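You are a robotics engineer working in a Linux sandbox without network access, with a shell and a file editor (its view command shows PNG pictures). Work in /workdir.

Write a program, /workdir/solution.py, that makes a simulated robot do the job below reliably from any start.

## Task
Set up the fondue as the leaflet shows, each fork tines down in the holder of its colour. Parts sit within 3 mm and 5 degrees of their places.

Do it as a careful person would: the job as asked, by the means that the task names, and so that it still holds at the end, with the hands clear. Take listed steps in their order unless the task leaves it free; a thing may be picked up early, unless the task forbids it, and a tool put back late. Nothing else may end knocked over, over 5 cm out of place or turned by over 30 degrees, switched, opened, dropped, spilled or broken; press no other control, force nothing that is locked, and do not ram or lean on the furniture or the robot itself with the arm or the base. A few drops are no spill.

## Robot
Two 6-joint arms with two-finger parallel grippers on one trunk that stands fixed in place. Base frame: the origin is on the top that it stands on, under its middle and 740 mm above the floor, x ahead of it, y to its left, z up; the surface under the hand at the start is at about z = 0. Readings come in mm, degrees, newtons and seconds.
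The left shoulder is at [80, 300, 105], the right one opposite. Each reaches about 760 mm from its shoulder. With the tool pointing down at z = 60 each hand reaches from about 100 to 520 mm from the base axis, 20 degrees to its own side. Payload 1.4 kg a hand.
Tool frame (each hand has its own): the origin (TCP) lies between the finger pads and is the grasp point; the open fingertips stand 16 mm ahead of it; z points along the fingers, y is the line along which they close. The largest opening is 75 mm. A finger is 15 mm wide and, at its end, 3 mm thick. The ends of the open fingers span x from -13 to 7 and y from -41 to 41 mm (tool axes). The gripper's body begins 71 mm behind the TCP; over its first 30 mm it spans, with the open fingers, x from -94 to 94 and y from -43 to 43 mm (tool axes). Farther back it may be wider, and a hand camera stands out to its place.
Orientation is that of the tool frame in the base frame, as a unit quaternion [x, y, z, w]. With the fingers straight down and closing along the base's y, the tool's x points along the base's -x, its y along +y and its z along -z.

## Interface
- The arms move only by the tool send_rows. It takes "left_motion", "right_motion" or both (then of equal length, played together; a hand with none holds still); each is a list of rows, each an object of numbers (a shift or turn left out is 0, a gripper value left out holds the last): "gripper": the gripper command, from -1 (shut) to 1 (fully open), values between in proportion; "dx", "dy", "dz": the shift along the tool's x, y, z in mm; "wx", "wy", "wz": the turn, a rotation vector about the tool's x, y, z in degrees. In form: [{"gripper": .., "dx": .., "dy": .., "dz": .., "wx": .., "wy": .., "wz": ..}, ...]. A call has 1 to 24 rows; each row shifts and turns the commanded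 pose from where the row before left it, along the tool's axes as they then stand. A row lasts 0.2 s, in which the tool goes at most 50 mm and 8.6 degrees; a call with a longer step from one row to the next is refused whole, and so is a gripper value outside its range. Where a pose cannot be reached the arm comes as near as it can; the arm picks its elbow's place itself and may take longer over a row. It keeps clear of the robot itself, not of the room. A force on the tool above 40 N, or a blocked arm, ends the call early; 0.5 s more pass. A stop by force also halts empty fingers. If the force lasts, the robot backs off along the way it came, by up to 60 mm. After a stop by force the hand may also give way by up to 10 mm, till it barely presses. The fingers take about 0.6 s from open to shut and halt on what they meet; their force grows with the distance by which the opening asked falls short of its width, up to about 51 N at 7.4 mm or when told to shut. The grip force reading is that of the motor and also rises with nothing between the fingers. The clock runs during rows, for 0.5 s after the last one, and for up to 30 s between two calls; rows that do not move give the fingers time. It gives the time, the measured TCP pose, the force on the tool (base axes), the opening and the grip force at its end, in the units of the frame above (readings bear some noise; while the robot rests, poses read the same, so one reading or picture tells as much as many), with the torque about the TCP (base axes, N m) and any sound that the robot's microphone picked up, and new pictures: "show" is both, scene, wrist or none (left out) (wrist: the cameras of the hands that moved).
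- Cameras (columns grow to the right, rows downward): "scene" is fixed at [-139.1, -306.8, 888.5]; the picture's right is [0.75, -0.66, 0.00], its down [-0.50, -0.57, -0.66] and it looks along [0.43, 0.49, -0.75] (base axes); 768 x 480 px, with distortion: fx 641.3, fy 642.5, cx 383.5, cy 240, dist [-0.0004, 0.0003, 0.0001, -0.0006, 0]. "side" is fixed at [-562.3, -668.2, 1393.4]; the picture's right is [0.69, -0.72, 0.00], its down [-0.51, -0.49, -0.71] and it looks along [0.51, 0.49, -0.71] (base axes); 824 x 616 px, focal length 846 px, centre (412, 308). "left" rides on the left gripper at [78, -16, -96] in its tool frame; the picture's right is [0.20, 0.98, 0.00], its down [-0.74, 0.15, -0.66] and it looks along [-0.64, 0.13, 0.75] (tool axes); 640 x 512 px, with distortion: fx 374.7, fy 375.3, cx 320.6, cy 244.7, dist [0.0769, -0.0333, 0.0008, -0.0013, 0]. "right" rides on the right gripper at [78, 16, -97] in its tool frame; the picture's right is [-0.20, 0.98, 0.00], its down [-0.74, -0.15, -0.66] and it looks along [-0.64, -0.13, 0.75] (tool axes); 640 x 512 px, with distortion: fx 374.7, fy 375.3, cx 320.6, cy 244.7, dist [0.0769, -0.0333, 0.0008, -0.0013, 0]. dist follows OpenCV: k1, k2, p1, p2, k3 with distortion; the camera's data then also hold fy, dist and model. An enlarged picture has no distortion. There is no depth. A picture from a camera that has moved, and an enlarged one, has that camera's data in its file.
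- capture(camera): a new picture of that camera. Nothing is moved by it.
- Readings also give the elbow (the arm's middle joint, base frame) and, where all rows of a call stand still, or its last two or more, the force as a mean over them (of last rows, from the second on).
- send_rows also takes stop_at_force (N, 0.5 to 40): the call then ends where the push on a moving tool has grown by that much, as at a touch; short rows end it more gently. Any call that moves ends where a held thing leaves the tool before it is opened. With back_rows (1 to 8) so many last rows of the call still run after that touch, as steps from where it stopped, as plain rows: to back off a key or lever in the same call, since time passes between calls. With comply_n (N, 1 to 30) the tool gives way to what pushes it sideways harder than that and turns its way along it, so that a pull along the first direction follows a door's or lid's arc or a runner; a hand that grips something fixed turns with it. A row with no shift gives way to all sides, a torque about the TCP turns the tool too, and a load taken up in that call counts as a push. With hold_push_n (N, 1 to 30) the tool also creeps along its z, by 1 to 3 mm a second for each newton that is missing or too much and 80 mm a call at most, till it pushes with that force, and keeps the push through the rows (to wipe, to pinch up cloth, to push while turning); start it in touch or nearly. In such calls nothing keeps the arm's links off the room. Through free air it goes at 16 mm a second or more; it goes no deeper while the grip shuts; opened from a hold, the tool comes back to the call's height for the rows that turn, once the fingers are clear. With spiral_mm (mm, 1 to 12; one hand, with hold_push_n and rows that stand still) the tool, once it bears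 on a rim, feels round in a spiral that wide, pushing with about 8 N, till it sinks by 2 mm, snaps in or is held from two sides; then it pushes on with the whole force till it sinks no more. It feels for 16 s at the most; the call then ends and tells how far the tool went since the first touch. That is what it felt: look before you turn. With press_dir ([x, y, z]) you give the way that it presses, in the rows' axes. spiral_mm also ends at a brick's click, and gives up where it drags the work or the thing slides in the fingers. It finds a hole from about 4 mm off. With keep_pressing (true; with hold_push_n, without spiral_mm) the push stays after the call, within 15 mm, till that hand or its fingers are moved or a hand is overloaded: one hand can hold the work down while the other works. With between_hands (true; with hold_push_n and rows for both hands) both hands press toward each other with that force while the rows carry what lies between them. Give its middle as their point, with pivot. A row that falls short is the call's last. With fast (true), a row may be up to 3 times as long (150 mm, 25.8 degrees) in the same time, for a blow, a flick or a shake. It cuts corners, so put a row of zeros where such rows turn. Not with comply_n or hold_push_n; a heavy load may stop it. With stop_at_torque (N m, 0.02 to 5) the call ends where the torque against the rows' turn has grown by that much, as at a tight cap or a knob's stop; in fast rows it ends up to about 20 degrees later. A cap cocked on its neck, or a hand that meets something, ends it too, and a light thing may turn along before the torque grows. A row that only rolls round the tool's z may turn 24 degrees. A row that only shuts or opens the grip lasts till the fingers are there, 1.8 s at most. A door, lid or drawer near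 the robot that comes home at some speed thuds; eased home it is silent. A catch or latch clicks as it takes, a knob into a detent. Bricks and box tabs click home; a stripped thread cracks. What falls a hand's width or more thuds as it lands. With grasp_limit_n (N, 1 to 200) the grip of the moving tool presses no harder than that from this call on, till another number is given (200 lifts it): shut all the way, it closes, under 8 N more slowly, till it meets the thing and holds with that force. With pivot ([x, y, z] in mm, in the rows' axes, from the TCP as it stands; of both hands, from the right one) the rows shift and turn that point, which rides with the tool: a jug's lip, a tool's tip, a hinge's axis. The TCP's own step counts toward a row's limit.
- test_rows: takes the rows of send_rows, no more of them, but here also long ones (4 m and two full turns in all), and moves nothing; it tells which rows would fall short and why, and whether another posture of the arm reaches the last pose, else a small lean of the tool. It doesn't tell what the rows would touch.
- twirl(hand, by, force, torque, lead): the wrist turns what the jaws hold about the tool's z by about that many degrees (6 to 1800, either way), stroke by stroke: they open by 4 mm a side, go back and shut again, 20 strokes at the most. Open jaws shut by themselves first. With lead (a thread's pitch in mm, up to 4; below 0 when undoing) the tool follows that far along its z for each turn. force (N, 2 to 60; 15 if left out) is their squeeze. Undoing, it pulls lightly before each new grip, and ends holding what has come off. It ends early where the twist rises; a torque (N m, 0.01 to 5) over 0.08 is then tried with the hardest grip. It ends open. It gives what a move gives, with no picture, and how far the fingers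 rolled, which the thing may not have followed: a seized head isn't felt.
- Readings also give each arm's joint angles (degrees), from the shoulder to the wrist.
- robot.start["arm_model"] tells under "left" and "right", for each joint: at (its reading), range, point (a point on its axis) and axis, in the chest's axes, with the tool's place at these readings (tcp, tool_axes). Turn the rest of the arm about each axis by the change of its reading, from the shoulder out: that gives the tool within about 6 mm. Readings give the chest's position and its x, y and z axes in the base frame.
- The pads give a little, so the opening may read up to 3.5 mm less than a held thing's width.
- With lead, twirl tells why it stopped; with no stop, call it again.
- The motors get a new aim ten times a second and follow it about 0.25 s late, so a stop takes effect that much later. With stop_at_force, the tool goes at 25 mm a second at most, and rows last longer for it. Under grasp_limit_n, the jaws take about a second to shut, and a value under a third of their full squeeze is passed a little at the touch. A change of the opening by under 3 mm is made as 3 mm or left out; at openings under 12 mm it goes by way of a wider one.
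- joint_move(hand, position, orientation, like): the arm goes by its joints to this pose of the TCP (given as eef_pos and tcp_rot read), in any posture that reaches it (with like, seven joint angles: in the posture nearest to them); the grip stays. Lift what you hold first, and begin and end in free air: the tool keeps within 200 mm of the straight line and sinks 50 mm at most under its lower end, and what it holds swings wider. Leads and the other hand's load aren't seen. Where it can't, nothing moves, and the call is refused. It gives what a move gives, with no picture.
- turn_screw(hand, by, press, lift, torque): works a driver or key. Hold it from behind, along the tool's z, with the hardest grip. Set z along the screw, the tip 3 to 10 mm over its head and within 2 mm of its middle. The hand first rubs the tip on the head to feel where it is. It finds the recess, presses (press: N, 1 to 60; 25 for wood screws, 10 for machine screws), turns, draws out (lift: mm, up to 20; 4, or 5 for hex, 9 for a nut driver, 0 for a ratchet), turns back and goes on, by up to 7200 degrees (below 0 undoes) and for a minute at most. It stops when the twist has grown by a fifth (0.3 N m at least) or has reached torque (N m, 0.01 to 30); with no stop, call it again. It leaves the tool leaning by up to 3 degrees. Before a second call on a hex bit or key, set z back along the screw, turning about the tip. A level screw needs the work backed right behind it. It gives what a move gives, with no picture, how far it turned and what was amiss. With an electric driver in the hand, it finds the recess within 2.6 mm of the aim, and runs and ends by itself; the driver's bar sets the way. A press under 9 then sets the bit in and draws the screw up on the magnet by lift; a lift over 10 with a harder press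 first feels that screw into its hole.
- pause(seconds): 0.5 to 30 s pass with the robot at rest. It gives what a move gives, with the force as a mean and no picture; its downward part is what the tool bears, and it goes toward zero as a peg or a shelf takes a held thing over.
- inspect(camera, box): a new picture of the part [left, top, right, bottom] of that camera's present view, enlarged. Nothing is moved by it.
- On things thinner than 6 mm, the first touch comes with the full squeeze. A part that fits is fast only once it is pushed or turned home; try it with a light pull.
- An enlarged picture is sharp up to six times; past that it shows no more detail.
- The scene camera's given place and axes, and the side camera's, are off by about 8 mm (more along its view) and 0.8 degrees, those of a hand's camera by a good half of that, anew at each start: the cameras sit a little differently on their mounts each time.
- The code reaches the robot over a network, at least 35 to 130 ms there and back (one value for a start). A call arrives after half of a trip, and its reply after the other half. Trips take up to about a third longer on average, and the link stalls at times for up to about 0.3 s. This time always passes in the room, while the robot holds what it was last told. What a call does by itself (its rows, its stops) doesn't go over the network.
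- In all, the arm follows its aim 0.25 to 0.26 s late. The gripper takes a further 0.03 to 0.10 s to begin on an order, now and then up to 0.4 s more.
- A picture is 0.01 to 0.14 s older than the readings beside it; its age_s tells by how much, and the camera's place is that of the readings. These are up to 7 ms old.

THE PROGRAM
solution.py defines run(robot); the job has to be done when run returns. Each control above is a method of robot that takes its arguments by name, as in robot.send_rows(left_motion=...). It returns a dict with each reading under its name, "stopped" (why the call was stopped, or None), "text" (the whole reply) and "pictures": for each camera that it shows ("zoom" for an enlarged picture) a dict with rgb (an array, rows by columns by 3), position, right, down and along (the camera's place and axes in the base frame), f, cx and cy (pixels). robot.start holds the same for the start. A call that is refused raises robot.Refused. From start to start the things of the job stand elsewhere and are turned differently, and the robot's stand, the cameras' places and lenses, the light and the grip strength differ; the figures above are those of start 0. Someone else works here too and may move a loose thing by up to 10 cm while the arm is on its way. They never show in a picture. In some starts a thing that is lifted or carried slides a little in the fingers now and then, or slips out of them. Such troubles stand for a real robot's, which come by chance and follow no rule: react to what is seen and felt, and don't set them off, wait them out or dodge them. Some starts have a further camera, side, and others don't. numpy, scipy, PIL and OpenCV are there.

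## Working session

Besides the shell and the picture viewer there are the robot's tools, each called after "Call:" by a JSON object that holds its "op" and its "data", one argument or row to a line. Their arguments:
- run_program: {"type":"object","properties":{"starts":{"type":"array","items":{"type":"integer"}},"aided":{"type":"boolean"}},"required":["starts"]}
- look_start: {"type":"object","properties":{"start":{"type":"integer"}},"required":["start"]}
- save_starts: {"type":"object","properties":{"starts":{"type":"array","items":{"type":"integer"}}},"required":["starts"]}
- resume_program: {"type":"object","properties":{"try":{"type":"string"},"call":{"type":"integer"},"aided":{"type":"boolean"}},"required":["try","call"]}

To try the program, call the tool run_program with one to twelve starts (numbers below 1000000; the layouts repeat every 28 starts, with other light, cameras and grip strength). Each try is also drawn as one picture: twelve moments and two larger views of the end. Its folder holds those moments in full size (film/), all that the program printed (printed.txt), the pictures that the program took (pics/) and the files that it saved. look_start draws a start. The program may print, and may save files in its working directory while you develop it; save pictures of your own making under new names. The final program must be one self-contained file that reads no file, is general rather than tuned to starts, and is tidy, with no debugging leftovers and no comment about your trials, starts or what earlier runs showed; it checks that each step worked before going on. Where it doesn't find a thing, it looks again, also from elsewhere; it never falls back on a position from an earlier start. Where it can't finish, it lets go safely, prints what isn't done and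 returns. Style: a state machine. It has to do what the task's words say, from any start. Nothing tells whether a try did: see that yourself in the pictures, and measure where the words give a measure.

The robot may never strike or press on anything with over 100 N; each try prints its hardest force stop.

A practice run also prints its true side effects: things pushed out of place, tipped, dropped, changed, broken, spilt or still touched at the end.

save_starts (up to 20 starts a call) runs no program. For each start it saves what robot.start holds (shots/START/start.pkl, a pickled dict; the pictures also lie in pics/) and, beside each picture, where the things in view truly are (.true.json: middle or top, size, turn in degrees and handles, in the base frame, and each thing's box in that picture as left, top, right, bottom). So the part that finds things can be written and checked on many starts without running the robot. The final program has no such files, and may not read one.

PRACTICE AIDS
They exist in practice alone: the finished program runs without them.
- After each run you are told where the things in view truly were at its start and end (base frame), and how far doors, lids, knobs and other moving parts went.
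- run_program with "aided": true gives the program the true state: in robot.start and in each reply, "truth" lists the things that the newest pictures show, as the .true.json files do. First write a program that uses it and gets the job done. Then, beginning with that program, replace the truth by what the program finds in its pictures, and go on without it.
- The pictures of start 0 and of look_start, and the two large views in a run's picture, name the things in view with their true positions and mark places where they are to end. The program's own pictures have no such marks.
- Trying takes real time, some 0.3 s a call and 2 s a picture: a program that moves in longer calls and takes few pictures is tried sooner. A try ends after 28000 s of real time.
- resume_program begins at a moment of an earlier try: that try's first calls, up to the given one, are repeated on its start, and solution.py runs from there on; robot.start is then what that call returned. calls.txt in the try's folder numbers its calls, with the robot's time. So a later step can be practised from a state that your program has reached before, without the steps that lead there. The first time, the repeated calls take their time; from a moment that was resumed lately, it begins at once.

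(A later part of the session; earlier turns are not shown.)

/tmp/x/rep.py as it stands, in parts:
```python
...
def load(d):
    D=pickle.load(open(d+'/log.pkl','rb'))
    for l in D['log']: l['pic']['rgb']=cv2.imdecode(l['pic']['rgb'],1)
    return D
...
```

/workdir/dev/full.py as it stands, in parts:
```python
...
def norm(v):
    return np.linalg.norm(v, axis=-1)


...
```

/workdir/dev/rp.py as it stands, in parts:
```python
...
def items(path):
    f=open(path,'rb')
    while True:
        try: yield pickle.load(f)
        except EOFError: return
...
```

Call:
{"op": "run_program", "data": {
  "starts": [360,361,362,363,364,365,366,367,368,369,370,371],
  "aided": false
}}

```text
start 360: the program ran to its end; ended at 1261 s after 905 calls; force stops 0; side effects: none; picture: runs/022_start360/film.png
truly, at the start (base frame, mm): fondue slate middle [380.0, 204.0, 34.0], turned 91.0 degrees; blue fondue fork middle [442.0, -4.0, 15.0], turned 8.0 degrees; yellow fondue fork middle [371.0, -14.0, 15.0], turned 8.0 degrees; green fondue fork middle [478.0, 1.0, 15.0], turned 8.0 degrees; white fondue fork middle [406.0, -9.0, 15.0], turned 8.0 degrees; fondue burner middle [264.0, 372.0, 16.0], turned 49.0 degrees; flame ring middle [309.0, 470.0, 6.0], turned 48.0 degrees; pot stand middle [528.0, 430.0, 36.0], turned -90.0 degrees; fondue pot middle [602.0, -53.0, 28.0], turned -90.0 degrees; splash guard middle [529.0, -180.0, 12.0], turned -87.0 degrees; fondue lid middle [225.0, -61.0, 15.0], turned 21.0 degrees; new cone middle [288.0, -286.0, 17.0], turned -90.0 degrees; crank nut middle [236.0, -406.0, 125.0], turned -90.0 degrees; bridge bar middle [236.0, -406.0, 93.0], turned -90.0 degrees; leaflet middle [448.0, -496.0, 133.0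], turned -110.0 degrees; coffee mill middle [236.0, -406.0, 63.0], turned -90.0 degrees
truly, at the end (base frame, mm): fondue slate middle [380.0, 204.0, 34.0], turned 91.0 degrees; blue fondue fork middle [439.0, 287.0, 93.0], turned -81.0 degrees; yellow fondue fork middle [400.0, 289.0, 93.0], turned -45.0 degrees; green fondue fork middle [357.0, 283.0, 92.0], turned 135.0 degrees; white fondue fork middle [318.0, 282.0, 92.0], turned 143.0 degrees; fondue burner middle [380.0, 178.0, 30.0], turned -40.0 degrees; flame ring middle [380.0, 178.0, 43.0], turned -44.0 degrees; pot stand middle [380.0, 179.0, 50.0], turned -149.0 degrees; fondue pot middle [380.0, 179.0, 106.0], turned -91.0 degrees; splash guard middle [380.0, 179.0, 139.0], turned 151.0 degrees; fondue lid middle [381.0, 179.0, 161.0], turned 143.0 degrees; crank nut middle [236.0, -406.0, 125.0], turned -90.0 degrees; mill crank middle [196.0, -406.0, 121.0], turned -180.0 degrees; bridge bar middle [236.0, -406.0, 93.0], turned -90.0 degrees; coffee mill middle [236.0, -406.0, 63.0], turned -90.0 degrees; new cone middle [288.0, -286.0, 17.0], turned -90.0 degrees
Setback in check: the pot does not sit right
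Setback in pick: the pot has slipped from the hand
Setback in recover: stopped in row 1 (left hand): the held thing left the tool; the commanded pose is now the measured one
Setback in check: the pot does not sit right
Setback in place: the white fork does not go down
Setback in place: the white fork does not go down
The fondue is set up.

start 361: the program ran to its end; ended at 1302 s after 937 calls; force stops 0; side effects: none; picture: runs/022_start361/film.png
truly, at the start (base frame, mm): fondue slate middle [387.0, 184.0, 34.0], turned 0.0 degrees; blue fondue fork middle [461.0, 5.0, 15.0], turned 4.0 degrees; yellow fondue fork middle [389.0, 0.0, 15.0], turned 4.0 degrees; green fondue fork middle [497.0, 8.0, 15.0], turned 4.0 degrees; white fondue fork middle [425.0, 2.0, 15.0], turned 4.0 degrees; fondue burner middle [311.0, 434.0, 16.0], turned 138.0 degrees; flame ring middle [279.0, 325.0, 6.0], turned -142.0 degrees; pot stand middle [517.0, 385.0, 36.0], turned -99.0 degrees; fondue pot middle [602.0, -53.0, 28.0], turned -90.0 degrees; splash guard middle [443.0, -170.0, 12.0], turned -26.0 degrees; fondue lid middle [281.0, -157.0, 15.0], turned 115.0 degrees; new cone middle [288.0, -286.0, 17.0], turned -90.0 degrees; crank nut middle [236.0, -406.0, 125.0], turned -90.0 degrees; bridge bar middle [236.0, -406.0, 93.0], turned -90.0 degrees; leaflet middle [448.0, -496.0, 133.0], turned -110.0 degrees; coffee mill middle [236.0, -406.0, 63.0], turned -90.0 degrees
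truly, at the end (base frame, mm): fondue slate middle [387.0, 184.0, 34.0], turned 0.0 degrees; blue fondue fork middle [469.0, 124.0, 92.0], turned 173.0 degrees; yellow fondue fork middle [469.0, 161.0, 92.0], turned 9.0 degrees; green fondue fork middle [471.0, 201.0, 93.0], turned -128.0 degrees; white fondue fork middle [466.0, 245.0, 93.0], turned 35.0 degrees; fondue burner middle [362.0, 184.0, 30.0], turned 65.0 degrees; flame ring middle [362.0, 184.0, 43.0], turned 135.0 degrees; pot stand middle [362.0, 184.0, 50.0], turned -120.0 degrees; fondue pot middle [363.0, 183.0, 106.0], turned 1.0 degrees; splash guard middle [363.0, 183.0, 139.0], turned 45.0 degrees; fondue lid middle [363.0, 183.0, 161.0], turned 161.0 degrees; crank nut middle [236.0, -406.0, 125.0], turned -90.0 degrees; mill crank middle [196.0, -406.0, 121.0], turned -180.0 degrees; bridge bar middle [236.0, -406.0, 93.0], turned -90.0 degrees; coffee mill middle [236.0, -406.0, 63.0], turned -90.0 degrees; new cone middle [288.0, -286.0, 17.0], turned -90.0 degrees
Setback in check: the pot does not sit right
Setback in place: stopped in row 10 (left hand): the held thing left the tool; the commanded pose is now the measured one
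Setback in check: the lid does not sit right
Setback in pick: the fingers missed the white fork
Setback in pick: the white fork is not where it was
Setback in pick: the white fork is not where it was
Setback in pick: the white fork is not where it was
The fondue is set up.

start 362: the program ran to its end; ended at 1046 s after 750 calls; force stops 0; side effects: none; picture: runs/022_start362/film.png
truly, at the start (base frame, mm): fondue slate middle [366.0, 216.0, 34.0], turned -17.0 degrees; blue fondue fork middle [453.0, -2.0, 15.0], turned -4.0 degrees; yellow fondue fork middle [381.0, 3.0, 15.0], turned -4.0 degrees; green fondue fork middle [489.0, -5.0, 15.0], turned -4.0 degrees; white fondue fork middle [417.0, 0.0, 15.0], turned -4.0 degrees; fondue burner middle [386.0, 521.0, 16.0], turned 20.0 degrees; flame ring middle [396.0, 413.0, 6.0], turned 66.0 degrees; pot stand middle [537.0, 427.0, 36.0], turned -70.0 degrees; fondue pot middle [598.0, -54.0, 28.0], turned -89.0 degrees; splash guard middle [504.0, -191.0, 12.0], turned -94.0 degrees; fondue lid middle [240.0, -29.0, 15.0], turned -137.0 degrees; new cone middle [288.0, -286.0, 17.0], turned -90.0 degrees; crank nut middle [236.0, -406.0, 125.0], turned -90.0 degrees; bridge bar middle [236.0, -406.0, 93.0], turned -90.0 degrees; leaflet middle [448.0, -496.0, 133.0], turned -110.0 degrees; coffee mill middle [236.0, -406.0, 63.0], turned -90.0 degrees
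truly, at the end (base frame, mm): fondue slate middle [366.0, 216.0, 34.0], turned -17.0 degrees; blue fondue fork middle [425.0, 135.0, 92.0], turned 140.0 degrees; yellow fondue fork middle [443.0, 173.0, 93.0], turned -98.0 degrees; green fondue fork middle [447.0, 208.0, 92.0], turned 128.0 degrees; white fondue fork middle [464.0, 250.0, 93.0], turned 23.0 degrees; fondue burner middle [342.0, 223.0, 30.0], turned -180.0 degrees; flame ring middle [343.0, 223.0, 43.0], turned 28.0 degrees; pot stand middle [342.0, 224.0, 50.0], turned -137.0 degrees; fondue pot middle [343.0, 224.0, 106.0], turned -17.0 degrees; splash guard middle [343.0, 224.0, 139.0], turned 72.0 degrees; fondue lid middle [343.0, 223.0, 161.0], turned -108.0 degrees; crank nut middle [236.0, -406.0, 125.0], turned -90.0 degrees; mill crank middle [196.0, -406.0, 121.0], turned -180.0 degrees; bridge bar middle [236.0, -406.0, 93.0], turned -90.0 degrees; coffee mill middle [236.0, -406.0, 63.0], turned -90.0 degrees; new cone middle [288.0, -286.0, 17.0], turned -90.0 degrees
Setback in place: stopped in row 6 (left hand): the held thing left the tool; the commanded pose is now the measured one
The fondue is set up.

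start 363: the program ran to its end; ended at 1004 s after 762 calls; force stops 0; side effects: none; picture: runs/022_start363/film.png
truly, at the start (base frame, mm): fondue slate middle [447.0, 227.0, 34.0], turned -90.0 degrees; blue fondue fork middle [382.0, -4.0, 15.0], turned -5.0 degrees; yellow fondue fork middle [311.0, 3.0, 15.0], turned -5.0 degrees; green fondue fork middle [418.0, -7.0, 15.0], turned -5.0 degrees; white fondue fork middle [347.0, 0.0, 15.0], turned -5.0 degrees; fondue burner middle [274.0, 180.0, 16.0], turned 96.0 degrees; flame ring middle [256.0, 310.0, 6.0], turned 91.0 degrees; pot stand middle [423.0, 441.0, 36.0], turned -81.0 degrees; fondue pot middle [602.0, -53.0, 28.0], turned -90.0 degrees; splash guard middle [502.0, -184.0, 12.0], turned -95.0 degrees; fondue lid middle [240.0, -136.0, 15.0], turned -9.0 degrees; new cone middle [288.0, -286.0, 17.0], turned -90.0 degrees; crank nut middle [236.0, -406.0, 125.0], turned -90.0 degrees; bridge bar middle [236.0, -406.0, 93.0], turned -90.0 degrees; leaflet middle [447.0, -497.0, 133.0], turned -110.0 degrees; coffee mill middle [236.0, -406.0, 63.0], turned -90.0 degrees
truly, at the end (base frame, mm): fondue slate middle [447.0, 227.0, 34.0], turned -90.0 degrees; blue fondue fork middle [393.0, 143.0, 92.0], turned -126.0 degrees; yellow fondue fork middle [428.0, 141.0, 93.0], turned -156.0 degrees; green fondue fork middle [463.0, 142.0, 93.0], turned 142.0 degrees; white fondue fork middle [502.0, 142.0, 93.0], turned 180.0 degrees; fondue burner middle [447.0, 252.0, 30.0], turned 157.0 degrees; flame ring middle [447.0, 252.0, 43.0], turned 45.0 degrees; pot stand middle [446.0, 252.0, 50.0], turned -90.0 degrees; fondue pot middle [447.0, 252.0, 106.0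], turned -90.0 degrees; splash guard middle [447.0, 252.0, 139.0], turned 161.0 degrees; fondue lid middle [447.0, 252.0, 161.0], turned 65.0 degrees; crank nut middle [236.0, -406.0, 125.0], turned -90.0 degrees; mill crank middle [196.0, -406.0, 121.0], turned -180.0 degrees; bridge bar middle [236.0, -406.0, 93.0], turned -90.0 degrees; coffee mill middle [236.0, -406.0, 63.0], turned -90.0 degrees; new cone middle [288.0, -286.0, 17.0], turned -90.0 degrees
Setback in check: the pot does not sit right
The fondue is set up.

start 364: the program ran to its end; ended at 903 s after 708 calls; force stops 0; side effects: none; picture: runs/022_start364/film.png
truly, at the start (base frame, mm): fondue slate middle [423.0, 213.0, 34.0], turned -94.0 degrees; blue fondue fork middle [449.0, -1.0, 15.0], turned 2.0 degrees; yellow fondue fork middle [377.0, -3.0, 15.0], turned 2.0 degrees; green fondue fork middle [485.0, 0.0, 15.0], turned 2.0 degrees; white fondue fork middle [413.0, -2.0, 15.0], turned 2.0 degrees; fondue burner middle [271.0, 310.0, 16.0], turned -168.0 degrees; flame ring middle [287.0, 451.0, 6.0], turned 90.0 degrees; pot stand middle [493.0, 435.0, 36.0], turned -92.0 degrees; fondue pot middle [602.0, -53.0, 28.0], turned -90.0 degrees; splash guard middle [508.0, -186.0, 12.0], turned -91.0 degrees; fondue lid middle [287.0, -15.0, 15.0], turned 153.0 degrees; new cone middle [288.0, -286.0, 17.0], turned -90.0 degrees; crank nut middle [236.0, -406.0, 125.0], turned -90.0 degrees; bridge bar middle [236.0, -406.0, 93.0], turned -90.0 degrees; leaflet middle [449.0, -497.0, 133.0], turned -110.0 degrees; coffee mill middle [236.0, -406.0, 63.0], turned -90.0 degrees
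truly, at the end (base frame, mm): fondue slate middle [423.0, 213.0, 34.0], turned -94.0 degrees; blue fondue fork middle [361.0, 131.0, 93.0], turned -146.0 degrees; yellow fondue fork middle [400.0, 129.0, 93.0], turned -132.0 degrees; green fondue fork middle [435.0, 126.0, 93.0], turned -177.0 degrees; white fondue fork middle [474.0, 123.0, 93.0], turned -142.0 degrees; fondue burner middle [424.0, 238.0, 30.0], turned -129.0 degrees; pot stand middle [425.0, 238.0, 50.0], turned -94.0 degrees; fondue pot middle [426.0, 238.0, 106.0], turned -94.0 degrees; splash guard middle [426.0, 238.0, 139.0], turned 10.0 degrees; fondue lid middle [425.0, 237.0, 161.0], turned -122.0 degrees; crank nut middle [236.0, -406.0, 125.0], turned -90.0 degrees; mill crank middle [196.0, -406.0, 121.0], turned -180.0 degrees; bridge bar middle [236.0, -406.0, 93.0], turned -90.0 degrees; coffee mill middle [236.0, -406.0, 63.0], turned -90.0 degrees; new cone middle [288.0, -286.0, 17.0], turned -90.0 degrees; leaflet middle [449.0, -497.0, 133.0], turned -110.0 degrees
The fondue is set up.

start 365: the program ran to its end; ended at 931 s after 627 calls; force stops 0; side effects: none; picture: runs/022_start365/film.png
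truly, at the start (base frame, mm): fondue slate middle [359.0, 401.0, 34.0], turned -164.0 degrees; blue fondue fork middle [448.0, 199.0, 15.0], turned 0.0 degrees; yellow fondue fork middle [376.0, 199.0, 15.0], turned 0.0 degrees; green fondue fork middle [484.0, 199.0, 15.0], turned 0.0 degrees; white fondue fork middle [412.0, 199.0, 15.0], turned 0.0 degrees; fondue burner middle [289.0, 599.0, 16.0], turned -119.0 degrees; flame ring middle [381.0, 589.0, 6.0], turned -56.0 degrees; pot stand middle [537.0, 627.0, 36.0], turned -70.0 degrees; fondue pot middle [602.0, 147.0, 28.0], turned -90.0 degrees; splash guard middle [533.0, 16.0, 12.0], turned -90.0 degrees; fondue lid middle [257.0, 167.0, 15.0], turned -99.0 degrees; crank nut middle [236.0, -206.0, 125.0], turned -90.0 degrees; bridge bar middle [236.0, -206.0, 93.0], turned -90.0 degrees; leaflet middle [444.0, -296.0, 133.0], turned -109.0 degrees; mill crank middle [196.0, -206.0, 121.0], turned -180.0 degrees; coffee mill middle [236.0, -206.0, 63.0], turned -90.0 degrees
truly, at the end (base frame, mm): fondue slate middle [359.0, 401.0, 34.0], turned -164.0 degrees; blue fondue fork middle [263.0, 429.0, 92.0], turned 160.0 degrees; yellow fondue fork middle [272.0, 394.0, 93.0], turned 167.0 degrees; green fondue fork middle [282.0, 357.0, 93.0], turned 169.0 degrees; white fondue fork middle [294.0, 319.0, 92.0], turned 159.0 degrees; fondue burner middle [383.0, 408.0, 30.0], turned -162.0 degrees; flame ring middle [383.0, 408.0, 43.0], turned -74.0 degrees; pot stand middle [384.0, 408.0, 50.0], turned -164.0 degrees; fondue pot middle [383.0, 409.0, 106.0], turned 17.0 degrees; splash guard middle [383.0, 409.0, 139.0], turned -58.0 degrees; fondue lid middle [384.0, 409.0, 161.0], turned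 8.0 degrees; leaflet middle [444.0, -296.0, 133.0], turned -109.0 degrees; coffee mill middle [236.0, -206.0, 63.0], turned -90.0 degrees; yellow tray middle [198.0, -376.0, 11.0], turned -90.0 degrees; fork rest middle [432.0, 192.0, 6.0], turned -90.0 degrees; new cone middle [288.0, -86.0, 17.0], turned -90.0 degrees
The fondue is set up.

start 366: the program ran to its end; ended at 940 s after 690 calls; force stops 0; side effects: none; picture: runs/022_start366/film.png
truly, at the start (base frame, mm): fondue slate middle [316.0, 226.0, 34.0], turned 9.0 degrees; blue fondue fork middle [453.0, -18.0, 15.0], turned -8.0 degrees; yellow fondue fork middle [381.0, -8.0, 15.0], turned -8.0 degrees; green fondue fork middle [488.0, -23.0, 15.0], turned -8.0 degrees; white fondue fork middle [417.0, -13.0, 15.0], turned -8.0 degrees; fondue burner middle [348.0, 506.0, 16.0], turned -87.0 degrees; flame ring middle [342.0, 409.0, 6.0], turned 108.0 degrees; pot stand middle [531.0, 418.0, 36.0], turned -71.0 degrees; fondue pot middle [601.0, -62.0, 28.0], turned -90.0 degrees; splash guard middle [516.0, -191.0, 12.0], turned -93.0 degrees; fondue lid middle [230.0, -63.0, 15.0], turned -64.0 degrees; new cone middle [288.0, -286.0, 17.0], turned -90.0 degrees; crank nut middle [236.0, -406.0, 125.0], turned -90.0 degrees; bridge bar middle [236.0, -406.0, 93.0], turned -90.0 degrees; leaflet middle [446.0, -496.0, 133.0], turned -109.0 degrees; coffee mill middle [236.0, -406.0, 63.0], turned -90.0 degrees
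truly, at the end (base frame, mm): fondue slate middle [316.0, 226.0, 34.0], turned 9.0 degrees; blue fondue fork middle [410.0, 183.0, 92.0], turned -89.0 degrees; yellow fondue fork middle [402.0, 224.0, 93.0], turned 15.0 degrees; green fondue fork middle [397.0, 259.0, 93.0], turned -74.0 degrees; white fondue fork middle [388.0, 300.0, 93.0], turned 45.0 degrees; fondue burner middle [291.0, 221.0, 30.0], turned -124.0 degrees; flame ring middle [291.0, 221.0, 43.0], turned 54.0 degrees; pot stand middle [291.0, 222.0, 50.0], turned -111.0 degrees; fondue pot middle [291.0, 223.0, 106.0], turned 10.0 degrees; splash guard middle [291.0, 223.0, 139.0], turned 114.0 degrees; fondue lid middle [291.0, 223.0, 161.0], turned -25.0 degrees; crank nut middle [236.0, -406.0, 125.0], turned -90.0 degrees; mill crank middle [196.0, -406.0, 121.0], turned -180.0 degrees; bridge bar middle [236.0, -406.0, 93.0], turned -90.0 degrees; coffee mill middle [236.0, -406.0, 63.0], turned -90.0 degrees; new cone middle [288.0, -286.0, 17.0], turned -90.0 degrees
The fondue is set up.

start 367: the program ran to its end; ended at 1112 s after 847 calls; force stops 0; side effects: none; picture: runs/022_start367/film.png
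truly, at the start (base frame, mm): fondue slate middle [447.0, 227.0, 34.0], turned -90.0 degrees; blue fondue fork middle [370.0, -9.0, 15.0], turned 5.0 degrees; yellow fondue fork middle [299.0, -14.0, 15.0], turned 5.0 degrees; green fondue fork middle [406.0, -6.0, 15.0], turned 5.0 degrees; white fondue fork middle [335.0, -11.0, 15.0], turned 5.0 degrees; fondue burner middle [289.0, 264.0, 16.0], turned 47.0 degrees; flame ring middle [331.0, 412.0, 6.0], turned -74.0 degrees; pot stand middle [461.0, 460.0, 36.0], turned -85.0 degrees; fondue pot middle [589.0, -56.0, 28.0], turned -92.0 degrees; splash guard middle [538.0, -191.0, 12.0], turned -93.0 degrees; fondue lid middle [349.0, -189.0, 15.0], turned 60.0 degrees; new cone middle [288.0, -286.0, 17.0], turned -90.0 degrees; crank nut middle [236.0, -406.0, 125.0], turned -90.0 degrees; bridge bar middle [236.0, -406.0, 93.0], turned -90.0 degrees; leaflet middle [445.0, -496.0, 133.0], turned -109.0 degrees; coffee mill middle [236.0, -406.0, 63.0], turned -90.0 degrees
truly, at the end (base frame, mm): fondue slate middle [447.0, 227.0, 34.0], turned -90.0 degrees; blue fondue fork middle [392.0, 142.0, 93.0], turned -127.0 degrees; yellow fondue fork middle [430.0, 148.0, 93.0], turned -33.0 degrees; green fondue fork middle [468.0, 148.0, 93.0], turned -50.0 degrees; white fondue fork middle [502.0, 142.0, 93.0], turned -178.0 degrees; fondue burner middle [446.0, 252.0, 30.0], turned 4.0 degrees; flame ring middle [446.0, 252.0, 43.0], turned -135.0 degrees; pot stand middle [447.0, 252.0, 50.0], turned -90.0 degrees; fondue pot middle [446.0, 253.0, 106.0], turned -89.0 degrees; splash guard middle [446.0, 253.0, 139.0], turned 149.0 degrees; fondue lid middle [447.0, 252.0, 161.0], turned 106.0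 degrees; crank nut middle [236.0, -406.0, 125.0], turned -90.0 degrees; mill crank middle [196.0, -406.0, 121.0], turned -180.0 degrees; bridge bar middle [236.0, -406.0, 93.0], turned -90.0 degrees; coffee mill middle [236.0, -406.0, 63.0], turned -90.0 degrees; new cone middle [288.0, -286.0, 17.0], turned -90.0 degrees
Setback in check: the pot does not sit right
The fondue is set up.

start 368: the program ran to its end; ended at 1221 s after 833 calls; force stops 0; side effects: none; picture: runs/022_start368/film.png
truly, at the start (base frame, mm): fondue slate middle [447.0, 227.0, 34.0], turned -90.0 degrees; blue fondue fork middle [403.0, -15.0, 15.0], turned -9.0 degrees; yellow fondue fork middle [332.0, -4.0, 15.0], turned -9.0 degrees; green fondue fork middle [439.0, -21.0, 15.0], turned -9.0 degrees; white fondue fork middle [367.0, -10.0, 15.0], turned -9.0 degrees; fondue burner middle [287.0, 148.0, 16.0], turned 111.0 degrees; flame ring middle [253.0, 329.0, 6.0], turned 90.0 degrees; pot stand middle [463.0, 448.0, 36.0], turned -78.0 degrees; fondue pot middle [602.0, -53.0, 28.0], turned -90.0 degrees; splash guard middle [504.0, -178.0, 12.0], turned -88.0 degrees; fondue lid middle [309.0, -201.0, 15.0], turned -23.0 degrees; new cone middle [288.0, -286.0, 17.0], turned -90.0 degrees; crank nut middle [236.0, -406.0, 125.0], turned -90.0 degrees; bridge bar middle [236.0, -406.0, 93.0], turned -90.0 degrees; leaflet middle [448.0, -496.0, 133.0], turned -110.0 degrees; coffee mill middle [236.0, -406.0, 63.0], turned -90.0 degrees
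truly, at the end (base frame, mm): fondue slate middle [447.0, 227.0, 34.0], turned -90.0 degrees; blue fondue fork middle [393.0, 143.0, 92.0], turned -126.0 degrees; yellow fondue fork middle [430.0, 142.0, 92.0], turned -152.0 degrees; green fondue fork middle [468.0, 148.0, 93.0], turned -35.0 degrees; white fondue fork middle [503.0, 141.0, 92.0], turned 172.0 degrees; fondue burner middle [447.0, 252.0, 30.0], turned 126.0 degrees; flame ring middle [448.0, 252.0, 43.0], turned 0.0 degrees; pot stand middle [447.0, 252.0, 50.0], turned -90.0 degrees; fondue pot middle [448.0, 252.0, 106.0], turned 89.0 degrees; splash guard middle [448.0, 252.0, 139.0], turned 121.0 degrees; fondue lid middle [448.0, 252.0, 161.0], turned 52.0 degrees; crank nut middle [236.0, -406.0, 125.0], turned -90.0 degrees; mill crank middle [196.0, -406.0, 121.0], turned -180.0 degrees; bridge bar middle [236.0, -406.0, 93.0], turned -90.0 degrees; coffee mill middle [236.0, -406.0, 63.0], turned -90.0 degrees; new cone middle [288.0, -286.0, 17.0], turned -90.0 degrees
The fondue is set up.

start 369: the program ran to its end; ended at 1188 s after 870 calls; force stops 0; side effects: none; picture: runs/022_start369/film.png
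truly, at the start (base frame, mm): fondue slate middle [275.0, 172.0, 34.0], turned 8.0 degrees; blue fondue fork middle [394.0, -71.0, 15.0], turned -9.0 degrees; yellow fondue fork middle [323.0, -59.0, 15.0], turned -9.0 degrees; green fondue fork middle [429.0, -77.0, 15.0], turned -9.0 degrees; white fondue fork middle [358.0, -65.0, 15.0], turned -9.0 degrees; fondue burner middle [181.0, 321.0, 16.0], turned 164.0 degrees; flame ring middle [348.0, 374.0, 6.0], turned 98.0 degrees; pot stand middle [476.0, 387.0, 36.0], turned -81.0 degrees; fondue pot middle [550.0, -105.0, 28.0], turned -90.0 degrees; splash guard middle [486.0, -239.0, 12.0], turned -85.0 degrees; fondue lid middle [211.0, -93.0, 15.0], turned 58.0 degrees; fork rest middle [376.0, -75.0, 6.0], turned -99.0 degrees; new cone middle [238.0, -336.0, 17.0], turned -90.0 degrees; leaflet middle [612.0, 176.0, 133.0], turned -94.0 degrees; crank nut middle [186.0, -456.0, 125.0], turned -90.0 degrees; bridge bar middle [186.0, -456.0, 93.0], turned -90.0 degrees
truly, at the end (base frame, mm): fondue slate middle [275.0, 172.0, 34.0], turned 8.0 degrees; blue fondue fork middle [367.0, 124.0, 92.0], turned -148.0 degrees; yellow fondue fork middle [362.0, 168.0, 93.0], turned -39.0 degrees; green fondue fork middle [352.0, 199.0, 93.0], turned 151.0 degrees; white fondue fork middle [349.0, 236.0, 93.0], turned -169.0 degrees; fondue burner middle [251.0, 169.0, 30.0], turned 22.0 degrees; flame ring middle [251.0, 169.0, 43.0], turned 8.0 degrees; pot stand middle [251.0, 168.0, 50.0], turned 128.0 degrees; fondue pot middle [252.0, 169.0, 106.0], turned 9.0 degrees; splash guard middle [252.0, 169.0, 139.0], turned 42.0 degrees; fondue lid middle [252.0, 169.0, 161.0], turned 95.0 degrees;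 crank nut middle [186.0, -456.0, 125.0], turned -90.0 degrees; bridge bar middle [186.0, -456.0, 93.0], turned -90.0 degrees; mill crank middle [146.0, -456.0, 121.0], turned -180.0 degrees; new cone middle [238.0, -336.0, 17.0], turned -90.0 degrees; coffee mill middle [186.0, -456.0, 63.0], turned -90.0 degrees
Setback in check: the pot does not sit right
The fondue is set up.

start 370: the program ran to its end; ended at 981 s after 690 calls; force stops 0; side effects: none; picture: runs/022_start370/film.png
truly, at the start (base frame, mm): fondue slate middle [378.0, 214.0, 34.0], turned 83.0 degrees; blue fondue fork middle [440.0, -11.0, 15.0], turned -15.0 degrees; yellow fondue fork middle [370.0, 8.0, 15.0], turned -15.0 degrees; green fondue fork middle [474.0, -20.0, 15.0], turned -15.0 degrees; white fondue fork middle [405.0, -2.0, 15.0], turned -15.0 degrees; fondue burner middle [400.0, 384.0, 16.0], turned -101.0 degrees; flame ring middle [348.0, 507.0, 6.0], turned -119.0 degrees; pot stand middle [537.0, 427.0, 36.0], turned -70.0 degrees; fondue pot middle [602.0, -53.0, 28.0], turned -90.0 degrees; splash guard middle [501.0, -188.0, 12.0], turned -93.0 degrees; fondue lid middle [232.0, -66.0, 15.0], turned 26.0 degrees; crank nut middle [236.0, -406.0, 125.0], turned -90.0 degrees; bridge bar middle [236.0, -406.0, 93.0], turned -90.0 degrees; leaflet middle [444.0, -496.0, 133.0], turned -109.0 degrees; coffee mill middle [236.0, -406.0, 63.0], turned -90.0 degrees; mill crank middle [196.0, -406.0, 121.0], turned -180.0 degrees
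truly, at the end (base frame, mm): fondue slate middle [378.0, 214.0, 34.0], turned 83.0 degrees; blue fondue fork middle [444.0, 293.0, 93.0], turned 44.0 degrees; yellow fondue fork middle [408.0, 298.0, 93.0], turned 59.0 degrees; green fondue fork middle [369.0, 302.0, 93.0], turned 29.0 degrees; white fondue fork middle [327.0, 302.0, 93.0], turned 121.0 degrees; fondue burner middle [375.0, 190.0, 30.0], turned -122.0 degrees; flame ring middle [375.0, 191.0, 43.0], turned 173.0 degrees; pot stand middle [376.0, 189.0, 50.0], turned -37.0 degrees; fondue pot middle [376.0, 190.0, 106.0], turned -97.0 degrees; splash guard middle [376.0, 190.0, 139.0], turned 113.0 degrees; fondue lid middle [376.0, 190.0, 161.0], turned 65.0 degrees; crank nut middle [236.0, -406.0, 125.0], turned -90.0 degrees; mill crank middle [196.0, -406.0, 121.0], turned -180.0 degrees; bridge bar middle [236.0, -406.0, 93.0], turned -90.0 degrees; coffee mill middle [236.0, -406.0, 63.0], turned -90.0 degrees; leaflet middle [444.0, -496.0, 133.0], turned -109.0 degrees
Setback in place: the white fork does not go down
The fondue is set up.

start 371: the program ran to its end; ended at 883 s after 671 calls; force stops 0; side effects: none; picture: runs/022_start371/film.png
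truly, at the start (base frame, mm): fondue slate middle [354.0, 184.0, 34.0], turned -177.0 degrees; blue fondue fork middle [393.0, -19.0, 15.0], turned 12.0 degrees; yellow fondue fork middle [323.0, -34.0, 15.0], turned 12.0 degrees; green fondue fork middle [429.0, -11.0, 15.0], turned 12.0 degrees; white fondue fork middle [358.0, -27.0, 15.0], turned 12.0 degrees; fondue burner middle [349.0, 333.0, 16.0], turned 33.0 degrees; flame ring middle [234.0, 528.0, 6.0], turned 26.0 degrees; pot stand middle [475.0, 412.0, 36.0], turned -99.0 degrees; fondue pot middle [552.0, -53.0, 28.0], turned -90.0 degrees; splash guard middle [503.0, -184.0, 12.0], turned -95.0 degrees; fondue lid middle [103.0, 92.0, 15.0], turned 19.0 degrees; new cone middle [238.0, -286.0, 17.0], turned -90.0 degrees; fork rest middle [378.0, -29.0, 6.0], turned -78.0 degrees; leaflet middle [644.0, 232.0, 133.0], turned -109.0 degrees; crank nut middle [186.0, -406.0, 125.0], turned -90.0 degrees; leaflet middle [394.0, -496.0, 133.0], turned -109.0 degrees
truly, at the end (base frame, mm): fondue slate middle [354.0, 184.0, 34.0], turned -177.0 degrees; blue fondue fork middle [268.0, 233.0, 92.0], turned 167.0 degrees; yellow fondue fork middle [271.0, 195.0, 93.0], turned -169.0 degrees; green fondue fork middle [273.0, 157.0, 93.0], turned 174.0 degrees; white fondue fork middle [278.0, 120.0, 92.0], turned -142.0 degrees; fondue burner middle [378.0, 186.0, 30.0], turned 19.0 degrees; flame ring middle [378.0, 185.0, 43.0], turned -42.0 degrees; pot stand middle [379.0, 186.0, 50.0], turned -177.0 degrees; fondue pot middle [379.0, 186.0, 106.0], turned 2.0 degrees; splash guard middle [379.0, 186.0, 139.0], turned 92.0 degrees; fondue lid middle [379.0, 186.0, 161.0], turned 125.0 degrees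; crank nut middle [186.0, -406.0, 125.0], turned -90.0 degrees; bridge bar middle [186.0, -406.0, 93.0], turned -90.0 degrees; mill crank middle [146.0, -406.0, 121.0], turned -180.0 degrees; leaflet middle [394.0, -496.0, 133.0], turned -109.0 degrees; new cone middle [238.0, -286.0, 17.0], turned -90.0 degrees
Setback in pick: the flame ring is not where it was
The fondue is set up.
```

```bash
cd /workdir/dev; ls ../runs/022_start360; cat > /tmp/m022.py <<'EOF'
import numpy as np
D={360:((380,204,91),[(439,287),(400,289),(357,283),(318,282)],[(380,178),(380,178),(380,179),(380,179),(380,179),(381,179)],-149,-91),
361:((387,184,0),[(469,124),(469,161),(471,201),(466,245)],[(362,184),(362,184),(362,184),(363,183),(363,183),(363,183)],-120,1),
362:((366,216,-17),[(425,135),(443,173),(447,208),(464,250)],[(342,223),(343,223),(342,224),(343,224),(343,224),(343,223)],-137,-17),
363:((447,227,-90),[(393,143),(428,141),(463,142),(502,142)],[(447,252),(447,252),(446,252),(447,252),(447,252),(447,252)],-90,-90),
364:((423,213,-94),[(361,131),(400,129),(435,126),(474,123)],[(424,238),(424,238),(425,238),(426,238),(426,238),(425,237)],-94,-94),
365:((359,401,-164),[(263,429),(272,394),(282,357),(294,319)],[(383,408),(383,408),(384,408),(383,409),(383,409),(384,409)],-164,17),
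366:((316,226,9),[(410,183),(402,224),(397,259),(388,300)],[(291,221),(291,221),(291,222),(291,223),(291,223),(291,223)],-111,10),
367:((447,227,-90),[(392,142),(430,148),(468,148),(502,142)],[(446,252),(446,252),(447,252),(446,253),(446,253),(447,252)],-90,-89),
368:((447,227,-90),[(393,143),(430,142),(468,148),(503,141)],[(447,252),(448,252),(447,252),(448,252),(448,252),(448,252)],-90,89),
369:((275,172,8),[(367,124),(362,168),(352,199),(349,236)],[(251,169),(251,169),(251,168),(252,169),(252,169),(252,169)],128,9),
370:((378,214,83),[(444,293),(408,298),(369,302),(327,302)],[(375,190),(375,191),(376,189),(376,190),(376,190),(376,190)],-37,-97),
371:((354,184,-177),[(268,233),(271,195),(273,157),(278,120)],[(378,186),(378,185),(379,186),(379,186),(379,186),(379,186)],-177,2)}
for s,((x,y,a),F,S,ys,yp) in D.items():
    c,n=np.cos(np.radians(a)),np.sin(np.radians(a)); R=np.array([[c,n],[-n,c]])
    f=(np.array(F)-(x,y))@R.T-[(82,v) for v in(-57,-19,19,57)]; st=(np.array(S)-(x,y))@R.T-(-25,0)
    print(s,'forks',np.linalg.norm(f,axis=1).round(1),'stack',np.linalg.norm(st,axis=1).round(1),(ys-a+60)%120-60,(yp-a+90)%180-90)
EOF
python /tmp/m022.py; python - <<'EOF'
import json,glob
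f=sorted(glob.glob('/workdir/shots/0/pics/*.true.json'))[0]
d=json.load(open(f)); print(type(d), list(d)[:10] if isinstance(d,dict) else len(d))
L=d if isinstance(d,list) else d.get('things',d)
for t in L:
    if 'fork' in json.dumps(t) or 'slate' in json.dumps(t): print(json.dumps(t)[:600])
EOF
```

```text
calls.txt
film
film.png
pics
printed.txt
solution.py
360 forks [3.4 3.6 3.7 4.7] stack [1.1 1.1 0.4 0.4 0.4 0.6] 0 -2
361 forks [3.  4.  2.8 5. ] stack [0.  0.  0.  1.4 1.4 1.4] 0 1
362 forks [3.7 4.2 3.7 4.5] stack [0.3 1.  0.7 1.1 1.1 1. ] 0 0
363 forks [3.6 4.  4.2 3.6] stack [0. 0. 1. 0. 0. 0.] 0 0
364 forks [4.2 3.9 4.1 4.2] stack [0.7 0.7 0.3 1.3 1.3 1. ] 0 0
365 forks [4.4 4.  4.6 5. ] stack [0.1 0.1 1.  1.1 1.1 1.5] 0 1
366 forks [4.1 4.4 3.3 4.9] stack [1.1 1.1 0.3 1.  1.  1. ] 0 1
367 forks [3.6 3.6 3.6 3.6] stack [1.  1.  0.  1.4 1.4 0. ] 0 1
368 forks [3.6 3.6 3.6 4.1] stack [0. 1. 0. 1. 1. 1.] 0 -1
369 forks [4.1 4.6 3.6 3.9] stack [0.9 0.9 0.9 1.8 1.8 1.8] 0 1
370 forks [4.6 5.1 4.3 4.4] stack [0.8 1.8 1.1 1.3 1.3 1.3] 0 0
371 forks [3.8 3.7 3.7 4. ] stack [1.2 1.  0.7 0.7 0.7 0.7] 0 -1
<class 'dict'> ['time_s', 'things']
{"name": "fondue slate", "centre": [423.0, 213.0, 34.0], "size": [210.0, 160.0, 68.0], "yaw": -94.0, "tilt": 0, "foot_top_z": [0.0, 68.0], "box": [-22, -29, 425, 247]}
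{"name": "blue fondue fork", "centre": [449.0, -1.0, 15.0], "size": [12.0, 12.0, 157.0], "yaw": 2.0, "tilt": 87, "foot_top_z": [2.0, 27.0]}
{"name": "yellow fondue fork", "centre": [377.0, -3.0, 15.0], "size": [12.0, 12.0, 157.0], "yaw": 2.0, "tilt": 87, "foot_top_z": [2.0, 27.0]}
{"name": "green fondue fork", "centre": [485.0, 0.0, 15.0], "size": [12.0, 12.0, 157.0], "yaw": 2.0, "tilt": 87, "foot_top_z": [2.0, 27.0]}
{"name": "white fondue fork", "centre": [413.0, -2.0, 15.0], "size": [12.0, 12.0, 157.0], "yaw": 2.0, "tilt": 87, "foot_top_z": [2.0, 27.0]}
```

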